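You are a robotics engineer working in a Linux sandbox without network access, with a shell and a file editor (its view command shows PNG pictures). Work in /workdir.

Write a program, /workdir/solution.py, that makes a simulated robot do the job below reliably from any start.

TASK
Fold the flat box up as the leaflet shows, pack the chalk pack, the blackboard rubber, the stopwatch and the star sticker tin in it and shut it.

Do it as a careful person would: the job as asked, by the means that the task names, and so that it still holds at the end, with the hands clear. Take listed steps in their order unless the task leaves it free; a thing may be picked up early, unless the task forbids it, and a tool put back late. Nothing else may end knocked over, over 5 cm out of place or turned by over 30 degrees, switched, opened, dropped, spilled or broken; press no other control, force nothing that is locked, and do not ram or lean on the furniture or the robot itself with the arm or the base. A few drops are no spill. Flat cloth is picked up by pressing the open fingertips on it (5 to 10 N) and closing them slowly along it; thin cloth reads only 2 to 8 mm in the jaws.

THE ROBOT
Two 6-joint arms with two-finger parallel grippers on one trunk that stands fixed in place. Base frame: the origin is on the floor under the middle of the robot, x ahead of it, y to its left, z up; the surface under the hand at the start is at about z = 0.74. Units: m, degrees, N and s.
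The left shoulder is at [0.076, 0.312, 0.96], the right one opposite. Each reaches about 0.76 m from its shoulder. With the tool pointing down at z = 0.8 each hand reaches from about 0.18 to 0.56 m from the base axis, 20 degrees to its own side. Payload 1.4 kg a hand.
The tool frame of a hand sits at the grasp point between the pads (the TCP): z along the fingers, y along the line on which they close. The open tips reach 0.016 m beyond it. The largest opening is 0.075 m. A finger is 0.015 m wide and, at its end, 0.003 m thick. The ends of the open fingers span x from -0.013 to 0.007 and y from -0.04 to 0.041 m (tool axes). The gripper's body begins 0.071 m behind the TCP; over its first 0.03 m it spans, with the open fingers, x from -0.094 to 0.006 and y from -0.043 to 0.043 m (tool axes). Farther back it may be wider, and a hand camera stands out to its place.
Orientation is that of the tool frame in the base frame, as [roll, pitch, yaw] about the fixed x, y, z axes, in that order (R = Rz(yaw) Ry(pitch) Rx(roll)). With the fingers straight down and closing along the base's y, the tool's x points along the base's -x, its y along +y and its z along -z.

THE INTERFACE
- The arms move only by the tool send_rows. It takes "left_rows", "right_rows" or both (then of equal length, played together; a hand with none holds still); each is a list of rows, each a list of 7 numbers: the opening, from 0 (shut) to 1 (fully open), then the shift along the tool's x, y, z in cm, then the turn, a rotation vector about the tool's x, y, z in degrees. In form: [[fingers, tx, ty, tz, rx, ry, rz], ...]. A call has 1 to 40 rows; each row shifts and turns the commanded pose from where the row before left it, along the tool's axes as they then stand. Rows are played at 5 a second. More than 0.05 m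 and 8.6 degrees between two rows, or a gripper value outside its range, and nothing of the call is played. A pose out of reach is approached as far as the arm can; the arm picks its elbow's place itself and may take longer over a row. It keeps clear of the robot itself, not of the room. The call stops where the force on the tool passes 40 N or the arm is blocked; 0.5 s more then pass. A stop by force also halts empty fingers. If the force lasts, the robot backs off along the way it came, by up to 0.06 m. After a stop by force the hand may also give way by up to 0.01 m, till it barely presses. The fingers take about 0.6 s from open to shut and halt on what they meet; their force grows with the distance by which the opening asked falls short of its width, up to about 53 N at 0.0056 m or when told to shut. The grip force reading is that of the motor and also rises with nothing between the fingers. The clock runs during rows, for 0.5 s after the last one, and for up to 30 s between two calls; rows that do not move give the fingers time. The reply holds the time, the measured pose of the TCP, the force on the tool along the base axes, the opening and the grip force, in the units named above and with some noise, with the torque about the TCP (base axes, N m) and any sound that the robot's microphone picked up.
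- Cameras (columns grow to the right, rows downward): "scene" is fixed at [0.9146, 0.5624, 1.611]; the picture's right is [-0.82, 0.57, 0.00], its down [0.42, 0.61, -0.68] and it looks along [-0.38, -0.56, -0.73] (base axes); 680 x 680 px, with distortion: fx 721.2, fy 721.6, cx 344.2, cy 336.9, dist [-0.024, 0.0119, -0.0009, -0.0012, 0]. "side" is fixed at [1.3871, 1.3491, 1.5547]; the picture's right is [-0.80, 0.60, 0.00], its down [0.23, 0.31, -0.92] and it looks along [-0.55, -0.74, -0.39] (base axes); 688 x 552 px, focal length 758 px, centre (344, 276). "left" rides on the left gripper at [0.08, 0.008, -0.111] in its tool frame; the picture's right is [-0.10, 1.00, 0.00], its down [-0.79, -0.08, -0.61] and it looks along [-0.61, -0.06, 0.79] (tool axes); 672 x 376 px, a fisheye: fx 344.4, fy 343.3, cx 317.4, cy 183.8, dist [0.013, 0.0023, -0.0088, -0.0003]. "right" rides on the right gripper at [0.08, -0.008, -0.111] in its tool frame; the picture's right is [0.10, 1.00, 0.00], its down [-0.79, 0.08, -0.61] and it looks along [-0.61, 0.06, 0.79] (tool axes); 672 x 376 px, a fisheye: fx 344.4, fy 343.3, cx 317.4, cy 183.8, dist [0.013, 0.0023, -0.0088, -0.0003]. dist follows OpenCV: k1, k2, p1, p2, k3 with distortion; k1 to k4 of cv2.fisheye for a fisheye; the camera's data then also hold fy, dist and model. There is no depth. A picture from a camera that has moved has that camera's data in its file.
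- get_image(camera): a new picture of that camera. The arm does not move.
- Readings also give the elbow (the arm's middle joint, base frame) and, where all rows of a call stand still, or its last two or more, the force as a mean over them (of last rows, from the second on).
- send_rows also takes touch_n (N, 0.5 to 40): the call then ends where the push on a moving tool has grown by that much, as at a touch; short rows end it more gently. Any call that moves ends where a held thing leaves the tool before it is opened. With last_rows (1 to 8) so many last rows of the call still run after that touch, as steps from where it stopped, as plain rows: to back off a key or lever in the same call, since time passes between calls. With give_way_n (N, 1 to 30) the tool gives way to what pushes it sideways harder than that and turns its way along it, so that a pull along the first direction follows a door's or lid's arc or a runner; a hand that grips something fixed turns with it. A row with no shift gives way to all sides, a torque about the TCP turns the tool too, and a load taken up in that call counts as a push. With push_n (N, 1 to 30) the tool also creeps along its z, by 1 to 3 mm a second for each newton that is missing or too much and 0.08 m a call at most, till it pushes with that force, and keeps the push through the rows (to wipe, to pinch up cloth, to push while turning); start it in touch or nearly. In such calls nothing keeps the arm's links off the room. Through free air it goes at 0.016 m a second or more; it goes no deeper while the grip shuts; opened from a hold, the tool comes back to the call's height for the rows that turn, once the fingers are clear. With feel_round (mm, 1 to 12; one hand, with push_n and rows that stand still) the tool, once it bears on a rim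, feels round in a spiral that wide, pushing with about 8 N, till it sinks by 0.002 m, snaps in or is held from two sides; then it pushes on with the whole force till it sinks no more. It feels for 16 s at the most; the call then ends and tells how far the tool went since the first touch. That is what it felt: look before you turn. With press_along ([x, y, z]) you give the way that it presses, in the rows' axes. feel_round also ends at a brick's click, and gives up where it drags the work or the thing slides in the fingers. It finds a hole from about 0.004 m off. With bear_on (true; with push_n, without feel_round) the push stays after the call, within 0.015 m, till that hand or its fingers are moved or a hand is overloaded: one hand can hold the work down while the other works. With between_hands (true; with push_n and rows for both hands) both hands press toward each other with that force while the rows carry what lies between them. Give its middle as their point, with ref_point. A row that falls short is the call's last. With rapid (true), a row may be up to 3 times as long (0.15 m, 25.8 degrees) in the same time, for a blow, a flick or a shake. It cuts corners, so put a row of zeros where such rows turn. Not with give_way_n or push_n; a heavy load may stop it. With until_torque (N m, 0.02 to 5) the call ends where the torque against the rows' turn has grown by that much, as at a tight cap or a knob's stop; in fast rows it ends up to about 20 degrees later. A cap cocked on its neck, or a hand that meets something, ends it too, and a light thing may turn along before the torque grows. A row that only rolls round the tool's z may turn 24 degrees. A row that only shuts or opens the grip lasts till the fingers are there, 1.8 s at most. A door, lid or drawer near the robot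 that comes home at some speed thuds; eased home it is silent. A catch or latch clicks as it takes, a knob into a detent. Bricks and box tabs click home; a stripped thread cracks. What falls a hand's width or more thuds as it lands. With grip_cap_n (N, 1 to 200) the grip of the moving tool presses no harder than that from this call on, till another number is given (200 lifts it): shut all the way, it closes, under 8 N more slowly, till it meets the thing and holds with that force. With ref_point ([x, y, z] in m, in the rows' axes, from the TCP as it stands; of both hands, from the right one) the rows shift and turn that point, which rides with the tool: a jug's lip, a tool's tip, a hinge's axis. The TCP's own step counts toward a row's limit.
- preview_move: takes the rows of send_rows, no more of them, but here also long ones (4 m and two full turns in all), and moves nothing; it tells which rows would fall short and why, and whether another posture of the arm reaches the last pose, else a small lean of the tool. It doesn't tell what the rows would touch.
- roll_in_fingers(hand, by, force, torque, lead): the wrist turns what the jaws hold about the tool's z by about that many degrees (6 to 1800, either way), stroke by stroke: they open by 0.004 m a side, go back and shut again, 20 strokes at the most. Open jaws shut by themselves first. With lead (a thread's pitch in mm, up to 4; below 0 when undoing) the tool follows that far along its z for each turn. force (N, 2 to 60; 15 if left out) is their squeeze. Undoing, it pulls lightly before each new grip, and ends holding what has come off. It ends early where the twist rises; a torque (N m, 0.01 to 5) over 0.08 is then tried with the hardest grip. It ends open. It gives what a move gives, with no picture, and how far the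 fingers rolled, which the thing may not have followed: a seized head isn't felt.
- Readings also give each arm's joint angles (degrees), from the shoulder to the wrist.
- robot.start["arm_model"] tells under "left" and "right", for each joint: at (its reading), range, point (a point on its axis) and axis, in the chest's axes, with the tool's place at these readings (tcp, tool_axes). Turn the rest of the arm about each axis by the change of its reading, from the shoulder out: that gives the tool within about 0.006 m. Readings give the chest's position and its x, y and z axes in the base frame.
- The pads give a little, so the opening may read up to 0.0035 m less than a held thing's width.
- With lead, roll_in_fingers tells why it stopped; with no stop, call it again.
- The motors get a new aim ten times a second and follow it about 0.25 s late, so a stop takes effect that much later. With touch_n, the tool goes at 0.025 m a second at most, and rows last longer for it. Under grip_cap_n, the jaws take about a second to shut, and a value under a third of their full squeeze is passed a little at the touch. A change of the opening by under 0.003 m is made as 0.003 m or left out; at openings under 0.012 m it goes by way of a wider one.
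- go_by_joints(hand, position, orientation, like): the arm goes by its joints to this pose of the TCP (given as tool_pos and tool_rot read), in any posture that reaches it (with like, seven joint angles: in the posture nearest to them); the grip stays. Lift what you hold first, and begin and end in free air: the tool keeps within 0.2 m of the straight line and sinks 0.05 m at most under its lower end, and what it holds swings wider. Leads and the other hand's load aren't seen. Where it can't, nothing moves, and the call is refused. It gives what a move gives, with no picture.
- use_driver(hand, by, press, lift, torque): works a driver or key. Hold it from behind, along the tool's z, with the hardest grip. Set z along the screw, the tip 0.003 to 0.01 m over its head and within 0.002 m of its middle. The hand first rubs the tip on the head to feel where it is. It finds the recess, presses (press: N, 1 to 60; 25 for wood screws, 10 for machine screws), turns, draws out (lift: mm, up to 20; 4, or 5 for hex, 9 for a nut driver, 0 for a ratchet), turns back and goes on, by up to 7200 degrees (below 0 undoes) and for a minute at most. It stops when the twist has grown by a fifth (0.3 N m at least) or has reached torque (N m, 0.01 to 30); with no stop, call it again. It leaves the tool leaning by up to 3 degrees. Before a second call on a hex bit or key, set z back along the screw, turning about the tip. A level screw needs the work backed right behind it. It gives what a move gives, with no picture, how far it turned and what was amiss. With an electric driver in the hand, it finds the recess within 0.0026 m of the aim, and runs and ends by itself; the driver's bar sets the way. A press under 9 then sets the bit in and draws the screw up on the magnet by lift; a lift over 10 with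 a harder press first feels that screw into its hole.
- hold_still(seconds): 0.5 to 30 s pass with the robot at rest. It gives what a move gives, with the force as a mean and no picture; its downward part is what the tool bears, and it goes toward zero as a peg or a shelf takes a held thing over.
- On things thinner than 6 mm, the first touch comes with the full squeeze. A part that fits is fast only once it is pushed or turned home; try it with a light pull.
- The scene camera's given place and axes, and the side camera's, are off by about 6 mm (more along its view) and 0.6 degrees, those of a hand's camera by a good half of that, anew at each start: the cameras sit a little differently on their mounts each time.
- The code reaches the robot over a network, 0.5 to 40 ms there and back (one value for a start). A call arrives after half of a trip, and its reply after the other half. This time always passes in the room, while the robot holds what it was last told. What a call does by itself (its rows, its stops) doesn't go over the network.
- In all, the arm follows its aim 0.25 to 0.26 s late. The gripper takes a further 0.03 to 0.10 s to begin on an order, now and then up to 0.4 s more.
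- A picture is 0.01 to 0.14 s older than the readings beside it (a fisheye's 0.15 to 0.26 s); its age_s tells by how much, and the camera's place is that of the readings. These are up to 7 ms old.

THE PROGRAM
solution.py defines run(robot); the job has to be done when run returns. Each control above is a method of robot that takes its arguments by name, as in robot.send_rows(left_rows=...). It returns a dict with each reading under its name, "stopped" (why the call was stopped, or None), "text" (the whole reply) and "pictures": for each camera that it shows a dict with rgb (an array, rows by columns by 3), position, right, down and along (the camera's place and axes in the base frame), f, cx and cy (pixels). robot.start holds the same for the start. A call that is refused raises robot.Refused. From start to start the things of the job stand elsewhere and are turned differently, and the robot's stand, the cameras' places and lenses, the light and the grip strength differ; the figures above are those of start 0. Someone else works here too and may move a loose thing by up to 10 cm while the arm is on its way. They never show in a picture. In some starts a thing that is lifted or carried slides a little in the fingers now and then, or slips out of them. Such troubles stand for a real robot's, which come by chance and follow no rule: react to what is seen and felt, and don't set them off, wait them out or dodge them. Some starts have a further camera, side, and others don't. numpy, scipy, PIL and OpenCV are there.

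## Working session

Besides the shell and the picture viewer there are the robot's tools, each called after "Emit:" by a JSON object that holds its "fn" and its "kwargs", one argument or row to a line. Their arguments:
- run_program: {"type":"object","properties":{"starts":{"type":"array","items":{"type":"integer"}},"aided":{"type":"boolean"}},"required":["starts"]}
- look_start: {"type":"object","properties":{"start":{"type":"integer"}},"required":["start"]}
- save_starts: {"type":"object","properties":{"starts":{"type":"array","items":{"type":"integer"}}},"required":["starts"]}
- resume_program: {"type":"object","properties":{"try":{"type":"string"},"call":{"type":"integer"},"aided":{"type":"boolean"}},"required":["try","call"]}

Start 0 reads:
time_s: 0.0
left_tool_pos: [0.2471, 0.4817, 0.9742]
left_tool_rot: [179.5, 0.1, -179.8]
left_ft_force: [-0.4, -0.5, -0.8]
left_torque: [0.03, 0.02, 0.01]
left_grip_width: 0.075
left_gripper_force: 0.1
left_joint angles: [-38.0, 4.3, 0.0, 101.4, 73.9, 90.3, -37.8]
left_elbow: [0.092, 0.3249, 1.2229]
right_tool_pos: [0.3114, -0.1176, 0.9532]
right_tool_rot: [179.4, 0.0, -179.8]
right_ft_force: [-0.6, 0.2, -0.4]
right_torque: [0.0, -0.03, 0.02]
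right_grip_width: 0.075
right_gripper_force: 0.1
right_joint angles: [31.5, 16.4, 0.0, 91.9, 71.5, 89.5, 31.4]
right_elbow: [0.14, -0.251, 1.213]
chest position: [-0.0, 0.0, 0.96]
chest axes: [[1.0, 0.0, 0.0], [0.0, 1.0, 0.0], [0.0, 0.0, 1.0]]
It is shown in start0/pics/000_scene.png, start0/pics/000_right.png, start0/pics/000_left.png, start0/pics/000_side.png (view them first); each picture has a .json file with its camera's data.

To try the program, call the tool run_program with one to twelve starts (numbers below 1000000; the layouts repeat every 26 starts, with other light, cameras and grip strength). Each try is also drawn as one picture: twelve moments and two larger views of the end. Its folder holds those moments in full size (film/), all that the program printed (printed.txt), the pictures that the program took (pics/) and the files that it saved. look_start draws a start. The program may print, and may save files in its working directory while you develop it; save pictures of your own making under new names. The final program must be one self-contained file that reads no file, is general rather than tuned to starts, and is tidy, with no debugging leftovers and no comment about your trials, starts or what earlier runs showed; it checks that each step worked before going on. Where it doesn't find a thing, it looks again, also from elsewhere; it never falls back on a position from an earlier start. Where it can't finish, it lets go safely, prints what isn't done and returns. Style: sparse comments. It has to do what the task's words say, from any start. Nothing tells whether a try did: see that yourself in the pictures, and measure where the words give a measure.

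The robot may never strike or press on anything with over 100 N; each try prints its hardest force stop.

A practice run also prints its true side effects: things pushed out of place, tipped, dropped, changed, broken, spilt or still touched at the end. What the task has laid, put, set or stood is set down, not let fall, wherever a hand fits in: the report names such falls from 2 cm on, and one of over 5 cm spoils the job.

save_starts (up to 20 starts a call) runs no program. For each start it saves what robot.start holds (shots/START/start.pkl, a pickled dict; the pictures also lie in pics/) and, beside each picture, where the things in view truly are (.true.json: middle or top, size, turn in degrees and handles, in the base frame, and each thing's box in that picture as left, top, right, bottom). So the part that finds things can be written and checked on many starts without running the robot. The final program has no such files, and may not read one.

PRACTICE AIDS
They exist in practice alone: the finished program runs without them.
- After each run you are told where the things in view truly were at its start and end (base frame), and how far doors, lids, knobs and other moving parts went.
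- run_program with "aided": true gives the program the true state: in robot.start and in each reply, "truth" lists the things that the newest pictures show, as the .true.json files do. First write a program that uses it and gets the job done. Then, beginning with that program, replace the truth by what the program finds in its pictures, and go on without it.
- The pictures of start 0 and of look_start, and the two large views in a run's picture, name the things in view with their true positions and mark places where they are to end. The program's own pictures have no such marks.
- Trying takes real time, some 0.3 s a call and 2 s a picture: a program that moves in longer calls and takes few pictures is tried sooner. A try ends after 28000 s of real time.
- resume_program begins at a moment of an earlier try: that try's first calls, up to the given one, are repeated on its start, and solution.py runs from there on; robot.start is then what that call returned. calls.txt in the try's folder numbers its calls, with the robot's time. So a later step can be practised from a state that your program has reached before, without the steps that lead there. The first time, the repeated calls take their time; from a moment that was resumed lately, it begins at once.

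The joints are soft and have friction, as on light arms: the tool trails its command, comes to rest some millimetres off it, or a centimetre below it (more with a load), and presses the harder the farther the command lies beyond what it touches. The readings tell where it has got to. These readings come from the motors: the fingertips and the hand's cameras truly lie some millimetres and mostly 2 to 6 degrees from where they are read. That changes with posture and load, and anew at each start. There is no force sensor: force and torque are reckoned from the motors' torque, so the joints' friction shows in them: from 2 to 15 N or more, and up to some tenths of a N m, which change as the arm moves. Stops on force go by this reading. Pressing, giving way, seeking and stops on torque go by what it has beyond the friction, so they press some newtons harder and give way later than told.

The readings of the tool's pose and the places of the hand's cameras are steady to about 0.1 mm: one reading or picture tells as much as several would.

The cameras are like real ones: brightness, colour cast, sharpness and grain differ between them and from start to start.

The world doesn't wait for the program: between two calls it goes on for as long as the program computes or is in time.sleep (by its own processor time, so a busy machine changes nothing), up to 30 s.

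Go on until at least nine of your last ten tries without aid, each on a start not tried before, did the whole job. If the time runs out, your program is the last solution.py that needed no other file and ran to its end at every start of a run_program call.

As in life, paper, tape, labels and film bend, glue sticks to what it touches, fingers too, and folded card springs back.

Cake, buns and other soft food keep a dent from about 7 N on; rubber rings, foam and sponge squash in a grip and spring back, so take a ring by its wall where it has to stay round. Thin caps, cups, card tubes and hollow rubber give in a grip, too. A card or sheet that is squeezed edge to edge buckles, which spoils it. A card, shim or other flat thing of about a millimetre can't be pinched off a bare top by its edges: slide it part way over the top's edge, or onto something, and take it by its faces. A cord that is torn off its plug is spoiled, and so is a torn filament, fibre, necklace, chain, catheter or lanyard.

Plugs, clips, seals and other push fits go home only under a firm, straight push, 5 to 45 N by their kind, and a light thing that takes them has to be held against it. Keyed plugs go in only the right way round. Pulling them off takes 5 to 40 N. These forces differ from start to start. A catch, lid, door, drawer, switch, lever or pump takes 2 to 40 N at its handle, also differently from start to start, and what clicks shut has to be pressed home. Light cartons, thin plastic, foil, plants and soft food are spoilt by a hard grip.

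```bash
cd /workdir; ls -laR . | head -50; cat start0/pics/*.json; nproc; free -g; python3 -V
```

```text
.:
total 16
drwxr-xr-x  4 agent agent 4096 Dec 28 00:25 .
drwxr-xr-x 22 root  root  4096 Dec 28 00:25 ..
drwxr-xr-x  2 agent agent 4096 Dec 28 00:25 pics
drwxr-xr-x  3 agent agent 4096 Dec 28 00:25 start0

./pics:
total 8
drwxr-xr-x 2 agent agent 4096 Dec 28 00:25 .
drwxr-xr-x 4 agent agent 4096 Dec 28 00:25 ..

./start0:
total 12
drwxr-xr-x 3 agent agent 4096 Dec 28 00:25 .
drwxr-xr-x 4 agent agent 4096 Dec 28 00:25 ..
drwxr-xr-x 2 agent agent 4096 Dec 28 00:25 pics

./start0/pics:
total 1700
drwxr-xr-x 2 agent agent   4096 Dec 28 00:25 .
drwxr-xr-x 3 agent agent   4096 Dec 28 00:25 ..
-rw-r--r-- 1 agent agent    274 Jan  1  1970 000_left.json
-rw-r--r-- 1 agent agent 313263 Jan  1  1970 000_left.png
-rw-r--r-- 1 agent agent    274 Jan  1  1970 000_right.json
-rw-r--r-- 1 agent agent 316181 Jan  1  1970 000_right.png
-rw-r--r-- 1 agent agent    273 Jan  1  1970 000_scene.json
-rw-r--r-- 1 agent agent 556403 Jan  1  1970 000_scene.png
-rw-r--r-- 1 agent agent    197 Jan  1  1970 000_side.json
-rw-r--r-- 1 agent agent 524238 Jan  1  1970 000_side.png
{"position": [0.1664, 0.488, 1.0851], "right": [0.0934, 0.9956, 0.0084], "down": [0.7852, -0.0788, 0.6142], "along": [0.6122, -0.0509, -0.7891], "f": 344.4, "cx": 317.4, "cy": 183.8, "fy": 343.3, "dist": [0.013, 0.0023, -0.0088, -0.0003], "model": "fisheye", "age_s": 0.222}{"position": [0.2314, -0.1275, 1.0649], "right": [-0.1012, 0.9948, 0.0092], "down": [0.786, 0.0742, 0.6138], "along": [0.6099, 0.0693, -0.7894], "f": 344.4, "cx": 317.4, "cy": 183.8, "fy": 343.3, "dist": [0.013, 0.0023, -0.0088, -0.0003], "model": "fisheye", "age_s": 0.161}{"position": [0.9146, 0.5624, 1.611], "right": [-0.8242, 0.5663, 0.0], "down": [0.4162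, 0.6058, -0.6781], "along": [-0.384, -0.5589, -0.7349], "f": 721.2, "cx": 344.2, "cy": 336.9, "fy": 721.6, "dist": [-0.024, 0.0119, -0.0009, -0.0012, 0], "model": "radial", "age_s": 0.1}{"position": [1.3871, 1.3491, 1.5547], "right": [-0.8031, 0.5958, 0.0], "down": [0.2299, 0.3099, -0.9226], "along": [-0.5497, -0.741, -0.3858], "f": 758.3, "cx": 344.0, "cy": 276.0, "age_s": 0.113}2
               total        used        free      shared  buff/cache   available
Mem:               3           0           3           0           0           3
Swap:              0           0           0
Python 3.13.15
```

View /workdir/start0/pics/000_scene.png

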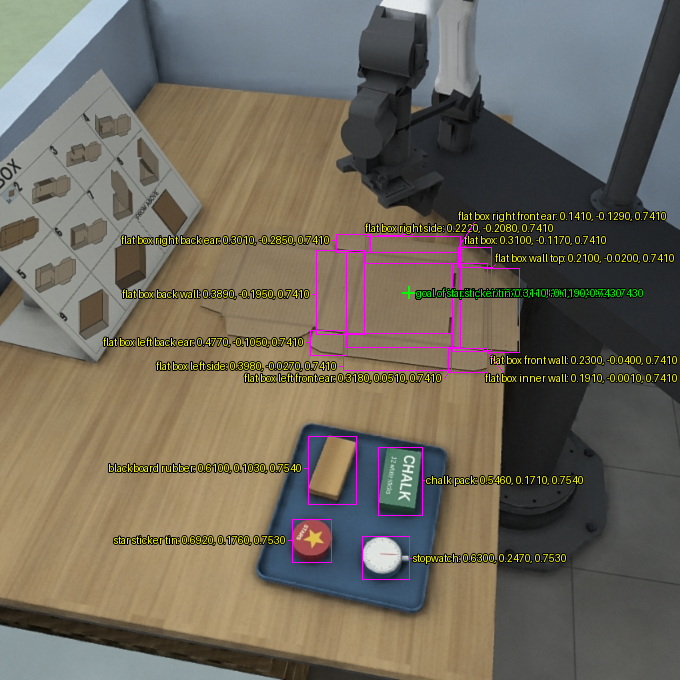

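View /workdir/start0/pics/000_right.png

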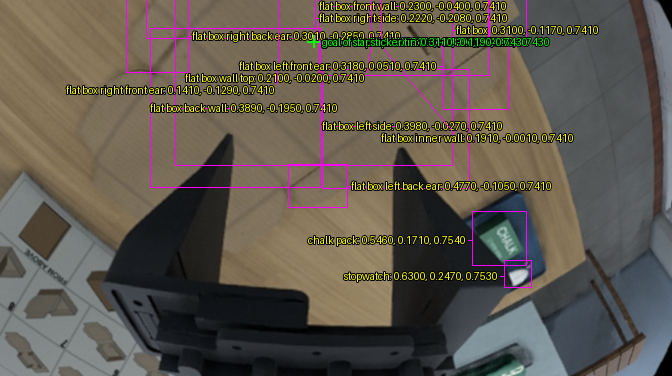

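View /workdir/start0/pics/000_left.png

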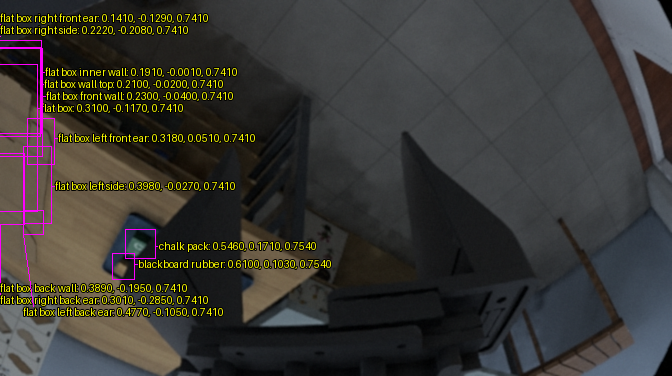

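View /workdir/start0/pics/000_side.png

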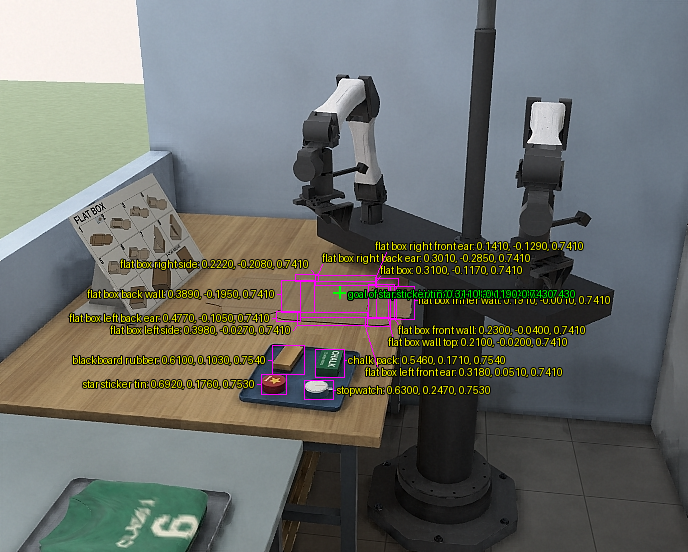

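Emit:
{"fn": "save_starts", "kwargs": {
  "starts": [0,1,2,3,4,5,6,7,8,9,10,11,12]
}}

```text
shots/0: start.pkl, pics/000_scene.true.json, pics/000_right.true.json, pics/000_left.true.json, pics/000_side.true.json
shots/1: start.pkl, pics/000_scene.true.json, pics/000_right.true.json, pics/000_left.true.json, pics/000_side.true.json
shots/2: start.pkl, pics/000_scene.true.json, pics/000_right.true.json, pics/000_left.true.json, pics/000_side.true.json
shots/3: start.pkl, pics/000_scene.true.json, pics/000_right.true.json, pics/000_left.true.json, pics/000_side.true.json
shots/4: start.pkl, pics/000_scene.true.json, pics/000_right.true.json, pics/000_left.true.json, pics/000_side.true.json
shots/5: start.pkl, pics/000_scene.true.json, pics/000_right.true.json, pics/000_left.true.json, pics/000_side.true.json
shots/6: start.pkl, pics/000_scene.true.json, pics/000_right.true.json, pics/000_left.true.json, pics/000_side.true.json
shots/7: start.pkl, pics/000_scene.true.json, pics/000_right.true.json, pics/000_left.true.json, pics/000_side.true.json
shots/8: start.pkl, pics/000_scene.true.json, pics/000_right.true.json, pics/000_left.true.json, pics/000_side.true.json
shots/9: start.pkl, pics/000_scene.true.json, pics/000_right.true.json, pics/000_left.true.json, pics/000_side.true.json
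shots/10: start.pkl, pics/000_scene.true.json, pics/000_right.true.json, pics/000_left.true.json, pics/000_side.true.json
shots/11: start.pkl, pics/000_scene.true.json, pics/000_right.true.json, pics/000_left.true.json, pics/000_side.true.json
shots/12: start.pkl, pics/000_scene.true.json, pics/000_right.true.json, pics/000_left.true.json, pics/000_side.true.json
```

Emit:
{"fn": "save_starts", "kwargs": {
  "starts": [13,14,15,16,17,18,19,20,21,22,23,24,25]
}}

```text
shots/13: start.pkl, pics/000_scene.true.json, pics/000_right.true.json, pics/000_left.true.json, pics/000_side.true.json
shots/14: start.pkl, pics/000_scene.true.json, pics/000_right.true.json, pics/000_left.true.json, pics/000_side.true.json
shots/15: start.pkl, pics/000_scene.true.json, pics/000_right.true.json, pics/000_left.true.json, pics/000_side.true.json
shots/16: start.pkl, pics/000_scene.true.json, pics/000_right.true.json, pics/000_left.true.json, pics/000_side.true.json
shots/17: start.pkl, pics/000_scene.true.json, pics/000_right.true.json, pics/000_left.true.json, pics/000_side.true.json
shots/18: start.pkl, pics/000_scene.true.json, pics/000_right.true.json, pics/000_left.true.json, pics/000_side.true.json
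shots/19: start.pkl, pics/000_scene.true.json, pics/000_right.true.json, pics/000_left.true.json, pics/000_side.true.json
shots/20: start.pkl, pics/000_scene.true.json, pics/000_right.true.json, pics/000_left.true.json, pics/000_side.true.json
shots/21: start.pkl, pics/000_scene.true.json, pics/000_right.true.json, pics/000_left.true.json, pics/000_side.true.json
shots/22: start.pkl, pics/000_scene.true.json, pics/000_right.true.json, pics/000_left.true.json, pics/000_side.true.json
shots/23: start.pkl, pics/000_scene.true.json, pics/000_right.true.json, pics/000_left.true.json, pics/000_side.true.json
shots/24: start.pkl, pics/000_scene.true.json, pics/000_right.true.json, pics/000_left.true.json, pics/000_side.true.json
shots/25: start.pkl, pics/000_scene.true.json, pics/000_right.true.json, pics/000_left.true.json, pics/000_side.true.json
```

```bash
cd /workdir; ls -R shots/0; cat shots/0/pics/000_scene.true.json; python3 -c "
import pickle
s=pickle.load(open('shots/0/start.pkl','rb'))
for k,v in s.items():
    if k=='pictures':
        for c,p in v.items(): print(c,{a:(b if a!='rgb' else b.shape) for a,b in p.items()})
    else: print(k,v)
"; pip list 2>/dev/null
```

```text
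shots/0:
pics
start.pkl

shots/0/pics:
000_left.json
000_left.png
000_left.true.json
000_right.json
000_right.png
000_right.true.json
000_scene.json
000_scene.png
000_scene.true.json
000_side.json
000_side.png
000_side.true.json
{"time_s": 0.0, "things": [{"name": "flat box", "centre": [0.31, -0.117, 0.741], "size": [0.203, 0.173, 0.003], "yaw": -134.0, "tilt": 0, "foot_top_z": [0.74, 0.743], "box": [346, 252, 460, 347]}, {"name": "chalk pack", "centre": [0.546, 0.171, 0.754], "size": [0.088, 0.048, 0.02], "yaw": 45.0, "tilt": 0, "foot_top_z": [0.744, 0.764], "box": [378, 447, 422, 515]}, {"name": "flat box inside", "top": [0.311, -0.119, 0.743], "size": [0.176, 0.136], "yaw": -134.0}, {"name": "blackboard rubber", "centre": [0.61, 0.103, 0.754], "size": [0.09, 0.042, 0.021], "yaw": 38.0, "tilt": 0, "foot_top_z": [0.744, 0.765], "box": [308, 436, 356, 504]}, {"name": "stopwatch", "centre": [0.63, 0.247, 0.753], "size": [0.05, 0.058, 0.018], "yaw": 52.0, "tilt": 0, "foot_top_z": [0.744, 0.762], "box": [362, 536, 409, 579]}, {"name": "star sticker tin", "centre": [0.692, 0.176, 0.753], "size": [0.05, 0.05, 0.019], "yaw": 27.0, "tilt": 0, "foot_top_z": [0.744, 0.763], "box": [292, 519, 331, 562]}, {"name": "flat box back wall", "centre": [0.389, -0.195, 0.741], "moves": "turns", "axis": [-0.7, -0.71, 0.0], "pivot": [0.372, -0.178, 0.741], "now": -0.0, "shut_open": [90.0, 0.0], "box": [316, 250, 364, 334]}, {"name": "flat box front wall", "centre": [0.23, -0.04, 0.741], "moves": "turns", "axis": [0.7, 0.71, 0.0], "pivot": [0.248, -0.057, 0.741], "now": -0.0, "shut_open": [90.0, 0.0], "box": [452, 263, 487, 351]}, {"name": "flat box right side", "centre": [0.222, -0.208, 0.741], "moves": "turns", "axis": [-0.71, 0.7, 0.0], "pivot": [0.239, -0.19, 0.741], "now": 0.0, "shut_open":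 [90.0, 0.0], "box": [365, 236, 460, 263]}, {"name": "flat box left side", "centre": [0.398, -0.027, 0.741], "moves": "turns", "axis": [0.71, -0.7, 0.0], "pivot": [0.381, -0.045, 0.741], "now": 0.0, "shut_open": [90.0, 0.0], "box": [343, 333, 451, 370]}, {"name": "flat box wall top", "centre": [0.21, -0.02, 0.741], "moves": "turns", "axis": [0.7, 0.71, 0.0], "pivot": [0.213, -0.023, 0.741], "now": -0.0, "shut_open": [90.0, 0.0], "box": [483, 268, 491, 350]}, {"name": "flat box right back ear", "centre": [0.301, -0.285, 0.741], "handles": [[0.319, -0.297, 0.741]], "moves": "turns", "axis": [-0.7, -0.71, 0.0], "pivot": [0.281, -0.266, 0.741], "now": 0.0, "shut_open": [90.0, 0.0], "box": [336, 234, 370, 252]}, {"name": "flat box left back ear", "centre": [0.477, -0.105, 0.741], "handles": [[0.485, -0.127, 0.741]], "moves": "turns", "axis": [-0.7, -0.71, 0.0], "pivot": [0.458, -0.085, 0.741], "now": 0.0, "shut_open": [90.0, 0.0], "box": [310, 330, 347, 355]}, {"name": "flat box right front ear", "centre": [0.141, -0.129, 0.741], "handles": [[0.128, -0.11, 0.741]], "moves": "turns", "axis": [0.7, 0.71, 0.0], "pivot": [0.162, -0.15, 0.741], "now": -0.0, "shut_open": [90.0, 0.0], "box": [458, 247, 491, 267]}, {"name": "flat box inner wall", "centre": [0.191, -0.001, 0.741], "handles": [[0.179, 0.01, 0.741]], "moves": "turns", "axis": [0.7, 0.71, 0.0], "pivot": [0.208, -0.018, 0.741], "now": -0.0, "shut_open": [90.0, 0.0], "box": [487, 268, 519, 352]}, {"name": "flat box left front ear", "centre": [0.318, 0.051, 0.741], "handles": [[0.294, 0.06, 0.741]], "moves": "turns", "axis": [0.7, 0.71, 0.0], "pivot": [0.339, 0.031, 0.741], "now": -0.0, "shut_open": [90.0, 0.0], "box": [448, 348, 487, 372]}]}stopped None
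text time_s: 0.0
left_tool_pos: [0.2471, 0.4817, 0.9742]
left_tool_rot: [179.5, 0.1, -179.8]
left_ft_force: [-0.4, -0.5, -0.8]
left_torque: [0.03, 0.02, 0.01]
left_grip_width: 0.075
left_gripper_force: 0.1
left_joint angles: [-38.0, 4.3, 0.0, 101.4, 73.9, 90.3, -37.8]
left_elbow: [0.092, 0.3249, 1.2229]
right_tool_pos: [0.3114, -0.1176, 0.9532]
right_tool_rot: [179.4, 0.0, -179.8]
right_ft_force: [-0.6, 0.2, -0.4]
right_torque: [0.0, -0.03, 0.02]
right_grip_width: 0.075
right_gripper_force: 0.1
right_joint angles: [31.5, 16.4, 0.0, 91.9, 71.5, 89.5, 31.4]
right_elbow: [0.14, -0.251, 1.213]
chest position: [-0.0, 0.0, 0.96]
chest axes: [[1.0, 0.0, 0.0], [0.0, 1.0, 0.0], [0.0, 0.0, 1.0]]
time_s 0.0
left_tool_pos [0.2471, 0.4817, 0.9742]
left_tool_rot [179.5, 0.1, -179.8]
left_ft_force [-0.4, -0.5, -0.8]
left_torque [0.03, 0.02, 0.01]
left_grip_width 0.075
left_gripper_force 0.1
left_joint angles [-38.0, 4.3, 0.0, 101.4, 73.9, 90.3, -37.8]
left_elbow [0.092, 0.3249, 1.2229]
right_tool_pos [0.3114, -0.1176, 0.9532]
right_tool_rot [179.4, 0.0, -179.8]
right_ft_force [-0.6, 0.2, -0.4]
right_torque [0.0, -0.03, 0.02]
right_grip_width 0.075
right_gripper_force 0.1
right_joint angles [31.5, 16.4, 0.0, 91.9, 71.5, 89.5, 31.4]
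right_elbow [0.14, -0.251, 1.213]
chest position [-0.0, 0.0, 0.96]
chest axes [[1.0, 0.0, 0.0], [0.0, 1.0, 0.0], [0.0, 0.0, 1.0]]
scene {'position': array([0.9146, 0.5624, 1.611 ]), 'right': array([-0.8242,  0.5663,  0.    ]), 'down': array([ 0.4162,  0.6058, -0.6781]), 'along': array([-0.384 , -0.5589, -0.7349]), 'f': 721.2, 'cx': 344.2, 'cy': 336.9, 'fy': 721.6, 'dist': array([-0.024 ,  0.0119, -0.0009, -0.0012,  0.    ]), 'model': 'radial', 'age_s': 0.1, 'rgb': (680, 680, 3)}
right {'position': array([ 0.2314, -0.1275,  1.0649]), 'right': array([-0.1012,  0.9948,  0.0092]), 'down': array([0.786 , 0.0742, 0.6138]), 'along': array([ 0.6099,  0.0693, -0.7894]), 'f': 344.4, 'cx': 317.4, 'cy': 183.8, 'fy': 343.3, 'dist': array([ 0.013 ,  0.0023, -0.0088, -0.0003]), 'model': 'fisheye', 'age_s': 0.161, 'rgb': (376, 672, 3)}
left {'position': array([0.1664, 0.488 , 1.0851]), 'right': array([0.0934, 0.9956, 0.0084]), 'down': array([ 0.7852, -0.0788,  0.6142]), 'along': array([ 0.6122, -0.0509, -0.7891]), 'f': 344.4, 'cx': 317.4, 'cy': 183.8, 'fy': 343.3, 'dist': array([ 0.013 ,  0.0023, -0.0088, -0.0003]), 'model': 'fisheye', 'age_s': 0.222, 'rgb': (376, 672, 3)}
side {'position': array([1.3871, 1.3491, 1.5547]), 'right': array([-0.8031,  0.5958,  0.    ]), 'down': array([ 0.2299,  0.3099, -0.9226]), 'along': array([-0.5497, -0.741 , -0.3858]), 'f': 758.3, 'cx': 344.0, 'cy': 276.0, 'age_s': 0.113, 'rgb': (552, 688, 3)}
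arm_model {'left': {'at': [-37.98, 4.34, 0.0, 101.37, 73.85, 90.32, -37.8], 'range': [[-148.0, 173.0], [-88.0, 118.0], [0.0, 0.0], [2.0, 175.0], [-88.0, 88.0], [2.0, 178.0], [-118.0, 118.0]], 'point': [[0.06, 0.3, -0.0409], [0.0758, 0.3123, 0.0], [0.0758, 0.3123, 0.0], [0.0915, 0.3246, 0.2632], [0.2902, 0.4797, 0.2546], [0.3218, 0.5044, 0.1809], [0.2908, 0.4804, 0.1453]], 'axis': [[0.0, 0.0, -1.0], [-0.6154, 0.7882, 0.0], [0.0, 0.0, 0.0], [-0.6154, 0.7882, 0.0], [-0.6154, 0.7882, 0.0], [0.7882, 0.6154, 0.0075], [-0.0024, -0.0091, 1.0]], 'slides': [False, False, False, False, False, False, False], 'tcp': [0.2471, 0.4815, 0.0142], 'tool_axes': [[-1.0, -0.0032, -0.0025], [-0.0032, 1.0, 0.0091], [0.0024, 0.0091, -1.0]]}, 'right': {'at': [31.51, 16.37, 0.0, 91.86, 71.46, 89.52, 31.35], 'range': [[-148.0, 173.0], [-88.0, 118.0], [0.0, 0.0], [2.0, 175.0], [-88.0, 88.0], [2.0, 178.0], [-118.0, 118.0]], 'point': [[0.06, -0.3, -0.0409], [0.077, -0.2895, 0.0], [0.077, -0.2895, 0.0], [0.1405, -0.2506, 0.2533], [0.3549, -0.1192, 0.2336], [0.3889, -0.0984, 0.1599], [0.3552, -0.1187, 0.1243]], 'axis': [[0.0, 0.0, 1.0], [-0.5226, 0.8526, 0.0], [0.0, 0.0, 0.0], [-0.5226, 0.8526, 0.0], [-0.5226, 0.8526, 0.0], [-0.8526, -0.5226, -0.0053], [0.0002, 0.01, -1.0]], 'slides': [False, False, False, False, False, False, False], 'tcp': [0.3113, -0.1175, -0.0067], 'tool_axes': [[-1.0, -0.0027, -0.0002], [-0.0027, 0.9999, 0.01], [0.0002, 0.01, -1.0]]}}
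```

```bash
cd /workdir; mkdir -p v; python3 -c "
import pickle,numpy as np,cv2,json
from PIL import Image
ims=[]
for i in range(26):
    s=pickle.load(open(f'shots/{i}/start.pkl','rb'))
    im=s['scene']['rgb'].copy()
    cv2.putText(im,str(i),(10,40),0,1.2,(255,0,0),3)
    ims.append(im)
    t=json.load(open(f'shots/{i}/pics/000_scene.true.json'))['things']
    print(i,'side' in s,s['scene']['position'],s['scene']['rgb'].shape,s['scene']['f'],s['left_tool_pos'],s['right_tool_pos'],s['chest position'])
    for x in t:
        if 'moves' not in x and 'inside' not in x['name']: print('   ',x['name'],x['centre'],x['size'],x['yaw'])
for k in range(0,26,6):
    g=ims[k:k+6]
    while len(g)<6: g.append(np.zeros_like(g[0]))
    g=[cv2.resize(a,(680,680)) for a in g]
    Image.fromarray(np.vstack([np.hstack(g[:3]),np.hstack(g[3:])])).save(f'v/sheet{k//6}.png')
"; pip list 2>/dev/null; python3 -c "import scipy,cv2,numpy;print(scipy.__version__,cv2.__version__,numpy.__version__)"
```

```text
1.16.1 4.12.0 2.3.5Traceback (most recent call last):
  File "<string>", line 7, in <module>
    im=s['scene']['rgb'].copy()
       ~^^^^^^^^^
KeyError: 'scene'
```

```bash
cd /workdir; mkdir -p v; python3 -c "
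import pickle,numpy as np,cv2,json
from PIL import Image
ims=[]
for i in range(26):
    s=pickle.load(open(f'shots/{i}/start.pkl','rb'))
    P=s['pictures']
    im=P['scene']['rgb'].copy()
    cv2.putText(im,str(i),(10,40),0,1.2,(255,0,0),3)
    ims.append(im)
    t=json.load(open(f'shots/{i}/pics/000_scene.true.json'))['things']
    print(i,'side' in P,P['scene']['position'],P['scene']['rgb'].shape,P['scene']['f'],s['left_tool_pos'],s['right_tool_pos'],s['chest position'])
    for x in t:
        if 'moves' not in x and 'inside' not in x['name']: print('   ',x['name'],x['centre'],x['size'],x['yaw'])
for k in range(0,26,6):
    g=ims[k:k+6]
    while len(g)<6: g.append(np.zeros_like(g[0]))
    g=[cv2.resize(a,(680,680)) for a in g]
    Image.fromarray(np.vstack([np.hstack(g[:3]),np.hstack(g[3:])])).save(f'v/sheet{k//6}.png')
"
```

```text
0 True [0.9146 0.5624 1.611 ] (680, 680, 3) 721.2 [0.2471, 0.4817, 0.9742] [0.3114, -0.1176, 0.9532] [-0.0, 0.0, 0.96]
    flat box [0.31, -0.117, 0.741] [0.203, 0.173, 0.003] -134.0
    chalk pack [0.546, 0.171, 0.754] [0.088, 0.048, 0.02] 45.0
    blackboard rubber [0.61, 0.103, 0.754] [0.09, 0.042, 0.021] 38.0
    stopwatch [0.63, 0.247, 0.753] [0.05, 0.058, 0.018] 52.0
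    star sticker tin [0.692, 0.176, 0.753] [0.05, 0.05, 0.019] 27.0
1 True [0.6642 0.8136 1.8626] (680, 680, 3) 883.7 [0.3731, 0.4494, 0.9523] [0.3058, -0.2478, 1.0273] [-0.0002, -0.0001, 0.9601]
    flat box [0.276, -0.241, 0.741] [0.203, 0.173, 0.003] -153.0
    chalk pack [0.653, -0.048, 0.754] [0.088, 0.048, 0.02] -158.0
    blackboard rubber [0.621, 0.04, 0.754] [0.09, 0.042, 0.021] -165.0
    stopwatch [0.547, -0.086, 0.753] [0.05, 0.058, 0.018] -151.0
    star sticker tin [0.517, 0.004, 0.753] [0.05, 0.05, 0.019] -176.0
2 True [0.8855 0.5328 1.4795] (680, 680, 3) 621.3 [0.3122, 0.1147, 0.9845] [0.356, -0.1702, 0.9532] [0.0001, -0.0001, 0.9598]
    flat box [0.298, -0.132, 0.741] [0.203, 0.173, 0.003] -124.0
    chalk pack [0.564, 0.034, 0.754] [0.088, 0.048, 0.02] 93.0
    blackboard rubber [0.657, 0.036, 0.754] [0.09, 0.042, 0.021] 86.0
    stopwatch [0.563, 0.147, 0.753] [0.05, 0.058, 0.018] 100.0
    star sticker tin [0.658, 0.146, 0.753] [0.05, 0.05, 0.019] 75.0
3 True [0.7916 0.6244 1.5252] (680, 680, 3) 686.7 [0.3303, 0.2186, 0.9526] [0.3111, -0.1194, 0.9533] [-0.0001, 0.0, 0.9599]
    flat box [0.368, -0.131, 0.741] [0.203, 0.173, 0.003] -113.0
    chalk pack [0.575, 0.106, 0.754] [0.088, 0.048, 0.02] 129.0
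    blackboard rubber [0.649, 0.162, 0.754] [0.09, 0.042, 0.021] 122.0
    stopwatch [0.508, 0.197, 0.753] [0.05, 0.058, 0.018] 136.0
    star sticker tin [0.586, 0.252, 0.753] [0.05, 0.05, 0.019] 111.0
4 True [0.4932 0.8206 1.9505] (680, 680, 3) 883.7 [0.2808, 0.1777, 1.0132] [0.2685, -0.0424, 0.9534] [0.0, -0.0001, 0.96]
    flat box [0.355, -0.053, 0.741] [0.203, 0.173, 0.003] -115.0
    chalk pack [0.675, 0.255, 0.754] [0.088, 0.048, 0.02] -88.0
    blackboard rubber [0.582, 0.256, 0.754] [0.09, 0.042, 0.021] -95.0
    stopwatch [0.673, 0.142, 0.753] [0.05, 0.058, 0.018] -81.0
    star sticker tin [0.578, 0.146, 0.753] [0.05, 0.05, 0.019] -106.0
5 True [0.8775 0.4814 1.4205] (680, 680, 3) 598.6 [0.3611, 0.1639, 0.9534] [0.305, -0.1327, 0.9959] [0.0002, -0.0, 0.9599]
    flat box [0.289, -0.128, 0.741] [0.203, 0.173, 0.003] -140.0
    chalk pack [0.524, 0.028, 0.754] [0.088, 0.048, 0.02] 48.0
    blackboard rubber [0.591, -0.037, 0.754] [0.09, 0.042, 0.021] 41.0
    stopwatch [0.603, 0.108, 0.753] [0.05, 0.058, 0.018] 55.0
    star sticker tin [0.669, 0.04, 0.753] [0.05, 0.05, 0.019] 30.0
6 True [-0.025   0.3953  1.7261] (680, 680, 3) 640.0 [0.2613, 0.4667, 0.9895] [0.3154, -0.1098, 0.9532] [0.0, -0.0, 0.96]
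    flat box [0.339, -0.198, 0.741] [0.203, 0.173, 0.003] -73.0
    chalk pack [0.557, 0.215, 0.754] [0.088, 0.048, 0.02] -90.0
    blackboard rubber [0.464, 0.218, 0.754] [0.09, 0.042, 0.021] -97.0
    stopwatch [0.551, 0.102, 0.753] [0.05, 0.058, 0.018] -83.0
    star sticker tin [0.456, 0.109, 0.753] [0.05, 0.05, 0.019] -108.0
7 True [0.8276 1.0232 1.6534] (680, 680, 3) 883.7 [0.2471, 0.4793, 0.984] [0.3211, -0.0877, 0.954] [0.0, 0.0001, 0.9598]
    flat box [0.325, -0.154, 0.741] [0.203, 0.173, 0.003] -119.0
    chalk pack [0.546, 0.146, 0.754] [0.088, 0.048, 0.02] 79.0
    blackboard rubber [0.637, 0.126, 0.754] [0.09, 0.042, 0.021] 72.0
    stopwatch [0.571, 0.256, 0.753] [0.05, 0.058, 0.018] 86.0
    star sticker tin [0.663, 0.233, 0.753] [0.05, 0.05, 0.019] 61.0
8 True [0.5401 1.2745 1.9828] (680, 680, 3) 883.7 [0.3197, 0.2331, 0.9854] [0.3176, -0.1065, 0.9529] [0.0001, -0.0, 0.96]
    flat box [0.319, -0.169, 0.741] [0.203, 0.173, 0.003] -133.0
    chalk pack [0.497, 0.194, 0.754] [0.088, 0.048, 0.02] 40.0
    blackboard rubber [0.554, 0.121, 0.754] [0.09, 0.042, 0.021] 33.0
    stopwatch [0.587, 0.263, 0.753] [0.05, 0.058, 0.018] 47.0
    star sticker tin [0.643, 0.186, 0.753] [0.05, 0.05, 0.019] 22.0
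9 True [0.6989 0.7653 1.4423] (680, 680, 3) 634.8 [0.3513, 0.4919, 0.9536] [0.2893, -0.1654, 1.0158] [-0.0, 0.0, 0.9601]
    flat box [0.369, -0.242, 0.741] [0.203, 0.173, 0.003] -133.0
    chalk pack [0.542, 0.071, 0.754] [0.088, 0.048, 0.02] 49.0
    blackboard rubber [0.611, 0.008, 0.754] [0.09, 0.042, 0.021] 42.0
    stopwatch [0.62, 0.154, 0.753] [0.05, 0.058, 0.018] 56.0
    star sticker tin [0.687, 0.087, 0.753] [0.05, 0.05, 0.019] 31.0
10 True [ 1.2339 -0.2526  1.538 ] (680, 680, 3) 711.9 [0.3319, 0.5179, 0.9541] [0.3538, -0.1744, 0.9532] [0.0001, -0.0001, 0.9602]
    flat box [0.467, -0.224, 0.741] [0.203, 0.173, 0.003] -127.0
    chalk pack [0.533, 0.155, 0.754] [0.088, 0.048, 0.02] -134.0
    blackboard rubber [0.468, 0.222, 0.754] [0.09, 0.042, 0.021] -141.0
    stopwatch [0.45, 0.077, 0.753] [0.05, 0.058, 0.018] -127.0
    star sticker tin [0.387, 0.148, 0.753] [0.05, 0.05, 0.019] -152.0
11 True [0.1174 0.5198 1.6402] (680, 680, 3) 575.0 [0.2579, 0.4725, 0.9774] [0.3006, -0.1442, 0.9971] [-0.0001, -0.0, 0.9601]
    flat box [0.403, -0.168, 0.741] [0.203, 0.173, 0.003] -105.0
    chalk pack [0.559, 0.065, 0.754] [0.088, 0.048, 0.02] -176.0
    blackboard rubber [0.554, 0.158, 0.754] [0.09, 0.042, 0.021] 177.0
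    stopwatch [0.445, 0.061, 0.753] [0.05, 0.058, 0.018] -169.0
    star sticker tin [0.444, 0.156, 0.753] [0.05, 0.05, 0.019] 166.0
12 True [0.6703 0.7141 1.5553] (680, 680, 3) 852.4 [0.2602, 0.4652, 0.9921] [0.2522, -0.1008, 1.012] [0.0, 0.0001, 0.9601]
    flat box [0.389, -0.186, 0.741] [0.203, 0.173, 0.003] -129.0
    chalk pack [0.658, 0.177, 0.754] [0.088, 0.048, 0.02] -30.0
    blackboard rubber [0.609, 0.098, 0.754] [0.09, 0.042, 0.021] -37.0
    stopwatch [0.754, 0.117, 0.753] [0.05, 0.058, 0.018] -23.0
    star sticker tin [0.701, 0.038, 0.753] [0.05, 0.05, 0.019] -48.0
13 True [0.6105 0.7236 1.3838] (680, 680, 3) 623.6 [0.344, 0.1917, 0.9738] [0.3179, -0.1, 0.9535] [0.0, -0.0003, 0.9602]
    flat box [0.309, -0.124, 0.741] [0.203, 0.173, 0.003] -147.0
    chalk pack [0.627, 0.169, 0.754] [0.088, 0.048, 0.02] 19.0
    blackboard rubber [0.655, 0.081, 0.754] [0.09, 0.042, 0.021] 12.0
    stopwatch [0.736, 0.202, 0.753] [0.05, 0.058, 0.018] 26.0
    star sticker tin [0.761, 0.11, 0.753] [0.05, 0.05, 0.019] 1.0
14 True [0.814  0.5932 1.3735] (680, 680, 3) 612.6 [0.354, 0.1739, 0.9535] [0.3151, -0.1065, 0.9532] [-0.0, -0.0001, 0.96]
    flat box [0.364, -0.112, 0.741] [0.203, 0.173, 0.003] -132.0
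    chalk pack [0.488, 0.113, 0.754] [0.088, 0.048, 0.02] 51.0
    blackboard rubber [0.558, 0.051, 0.754] [0.09, 0.042, 0.021] 44.0
    stopwatch [0.563, 0.197, 0.753] [0.05, 0.058, 0.018] 58.0
    star sticker tin [0.633, 0.132, 0.753] [0.05, 0.05, 0.019] 33.0
    desk things tray [0.558, 0.119, 0.746] [0.24, 0.21, 0.012] 48.0
15 True [0.7603 0.5771 1.4342] (680, 680, 3) 798.6 [0.2485, 0.1158, 1.0221] [0.3805, -0.223, 0.9535] [-0.0001, 0.0, 0.96]
    flat box [0.372, -0.145, 0.741] [0.203, 0.173, 0.003] -139.0
    chalk pack [0.554, 0.128, 0.754] [0.088, 0.048, 0.02] -7.0
    blackboard rubber [0.54, 0.036, 0.754] [0.09, 0.042, 0.021] -14.0
    stopwatch [0.666, 0.109, 0.753] [0.05, 0.058, 0.018] 0.0
    star sticker tin [0.648, 0.016, 0.753] [0.05, 0.05, 0.019] -25.0
16 True [0.9009 0.6764 1.8774] (680, 680, 3) 883.7 [0.3474, 0.1887, 0.9533] [0.323, -0.0821, 0.9534] [-0.0001, -0.0001, 0.96]
    flat box [0.405, -0.113, 0.741] [0.203, 0.173, 0.003] -146.0
    chalk pack [0.544, 0.218, 0.754] [0.088, 0.048, 0.02] 2.0
    blackboard rubber [0.545, 0.125, 0.754] [0.09, 0.042, 0.021] -5.0
    stopwatch [0.658, 0.217, 0.753] [0.05, 0.058, 0.018] 9.0
    star sticker tin [0.655, 0.122, 0.753] [0.05, 0.05, 0.019] -16.0
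    desk things tray [0.596, 0.169, 0.746] [0.24, 0.21, 0.012] -1.0
17 True [0.8076 0.5406 1.4928] (680, 680, 3) 700.9 [0.308, 0.1267, 0.9534] [0.2951, -0.1561, 0.9738] [0.0001, -0.0001, 0.9599]
    flat box [0.364, -0.149, 0.741] [0.203, 0.173, 0.003] -119.0
    chalk pack [0.55, 0.078, 0.754] [0.088, 0.048, 0.02] 56.0
    blackboard rubber [0.626, 0.024, 0.754] [0.09, 0.042, 0.021] 49.0
    stopwatch [0.617, 0.17, 0.753] [0.05, 0.058, 0.018] 63.0
    star sticker tin [0.692, 0.112, 0.753] [0.05, 0.05, 0.019] 38.0
18 True [1.1636 1.0431 1.6693] (680, 680, 3) 837.4 [0.158, 0.5415, 1.0168] [0.27, 0.0329, 0.975] [-0.0001, -0.0, 0.9599]
    flat box [0.328, 0.156, 0.741] [0.203, 0.173, 0.003] -100.0
    chalk pack [0.406, 0.564, 0.754] [0.088, 0.048, 0.02] 15.0
    blackboard rubber [0.427, 0.473, 0.754] [0.09, 0.042, 0.021] 8.0
    stopwatch [0.517, 0.587, 0.753] [0.05, 0.058, 0.018] 22.0
    star sticker tin [0.535, 0.494, 0.753] [0.05, 0.05, 0.019] -3.0
19 True [0.8048 1.0628 1.6056] (680, 680, 3) 883.7 [0.3663, 0.2142, 0.9531] [0.2683, -0.0524, 0.9525] [0.0001, 0.0001, 0.96]
    flat box [0.449, -0.06, 0.741] [0.203, 0.173, 0.003] -134.0
    chalk pack [0.662, 0.128, 0.754] [0.088, 0.048, 0.02] 138.0
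    blackboard rubber [0.727, 0.195, 0.754] [0.09, 0.042, 0.021] 131.0
    stopwatch [0.582, 0.208, 0.753] [0.05, 0.058, 0.018] 145.0
    star sticker tin [0.651, 0.274, 0.753] [0.05, 0.05, 0.019] 120.0
    desk things tray [0.66, 0.199, 0.746] [0.24, 0.21, 0.012] 135.0
20 True [0.8651 0.5589 1.4918] (680, 680, 3) 743.4 [0.2892, 0.4221, 0.9903] [0.3354, -0.2058, 0.9526] [-0.0002, -0.0, 0.96]
    flat box [0.368, -0.204, 0.741] [0.203, 0.173, 0.003] -157.0
    chalk pack [0.61, -0.086, 0.754] [0.088, 0.048, 0.02] 104.0
    blackboard rubber [0.701, -0.066, 0.754] [0.09, 0.042, 0.021] 97.0
    stopwatch [0.587, 0.025, 0.753] [0.05, 0.058, 0.018] 111.0
    star sticker tin [0.68, 0.042, 0.753] [0.05, 0.05, 0.019] 86.0
21 True [0.7363 0.8468 1.482 ] (680, 680, 3) 633.9 [0.296, 0.5576, 0.9542] [0.3118, -0.1168, 0.9536] [-0.0001, 0.0003, 0.9602]
    flat box [0.382, -0.114, 0.741] [0.203, 0.173, 0.003] -128.0
    chalk pack [0.654, 0.284, 0.754] [0.088, 0.048, 0.02] -44.0
    blackboard rubber [0.587, 0.219, 0.754] [0.09, 0.042, 0.021] -51.0
    stopwatch [0.732, 0.202, 0.753] [0.05, 0.058, 0.018] -37.0
    star sticker tin [0.661, 0.138, 0.753] [0.05, 0.05, 0.019] -62.0
22 True [ 0.0055 -0.6828  1.3868] (680, 680, 3) 505.4 [0.2952, 0.154, 0.9944] [0.3075, -0.1278, 1.0019] [0.0001, 0.0, 0.96]
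    flat box [0.338, -0.171, 0.741] [0.203, 0.173, 0.003] -71.0
    chalk pack [0.414, 0.233, 0.754] [0.088, 0.048, 0.02] -53.0
    blackboard rubber [0.338, 0.179, 0.754] [0.09, 0.042, 0.021] -60.0
    stopwatch [0.478, 0.14, 0.753] [0.05, 0.058, 0.018] -46.0
    star sticker tin [0.399, 0.087, 0.753] [0.05, 0.05, 0.019] -71.0
    desk things tray [0.404, 0.163, 0.746] [0.24, 0.21, 0.012] -56.0
23 True [0.8722 0.5552 1.4423] (680, 680, 3) 661.9 [0.3447, 0.191, 0.9535] [0.3177, -0.0995, 0.9533] [0.0001, 0.0001, 0.9601]
    flat box [0.4, -0.201, 0.741] [0.203, 0.173, 0.003] -106.0
    chalk pack [0.541, 0.167, 0.754] [0.088, 0.048, 0.02] 39.0
    blackboard rubber [0.597, 0.093, 0.754] [0.09, 0.042, 0.021] 32.0
    stopwatch [0.632, 0.235, 0.753] [0.05, 0.058, 0.018] 46.0
    star sticker tin [0.687, 0.157, 0.753] [0.05, 0.05, 0.019] 21.0
    desk things tray [0.611, 0.159, 0.746] [0.24, 0.21, 0.012] 36.0
24 True [ 0.9823 -0.4146  1.66  ] (680, 680, 3) 621.8 [0.3315, 0.5181, 0.9535] [0.3159, -0.1097, 0.9531] [-0.0, 0.0, 0.9602]
    flat box [0.375, -0.258, 0.741] [0.203, 0.173, 0.003] -82.0
    chalk pack [0.381, 0.207, 0.754] [0.088, 0.048, 0.02] 20.0
    blackboard rubber [0.41, 0.119, 0.754] [0.09, 0.042, 0.021] 13.0
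    stopwatch [0.489, 0.241, 0.753] [0.05, 0.058, 0.018] 27.0
    star sticker tin [0.516, 0.15, 0.753] [0.05, 0.05, 0.019] 2.0
25 True [0.6328 0.7167 1.8136] (680, 680, 3) 883.7 [0.3576, 0.1649, 0.9537] [0.3057, -0.1284, 0.9737] [-0.0002, -0.0002, 0.9602]
    flat box [0.382, -0.203, 0.741] [0.203, 0.173, 0.003] -166.0
    chalk pack [0.623, 0.113, 0.754] [0.088, 0.048, 0.02] -126.0
    blackboard rubber [0.549, 0.17, 0.754] [0.09, 0.042, 0.021] -133.0
    stopwatch [0.552, 0.024, 0.753] [0.05, 0.058, 0.018] -119.0
    star sticker tin [0.479, 0.085, 0.753] [0.05, 0.05, 0.019] -144.0
    desk things tray [0.553, 0.103, 0.746] [0.24, 0.21, 0.012] -129.0
```

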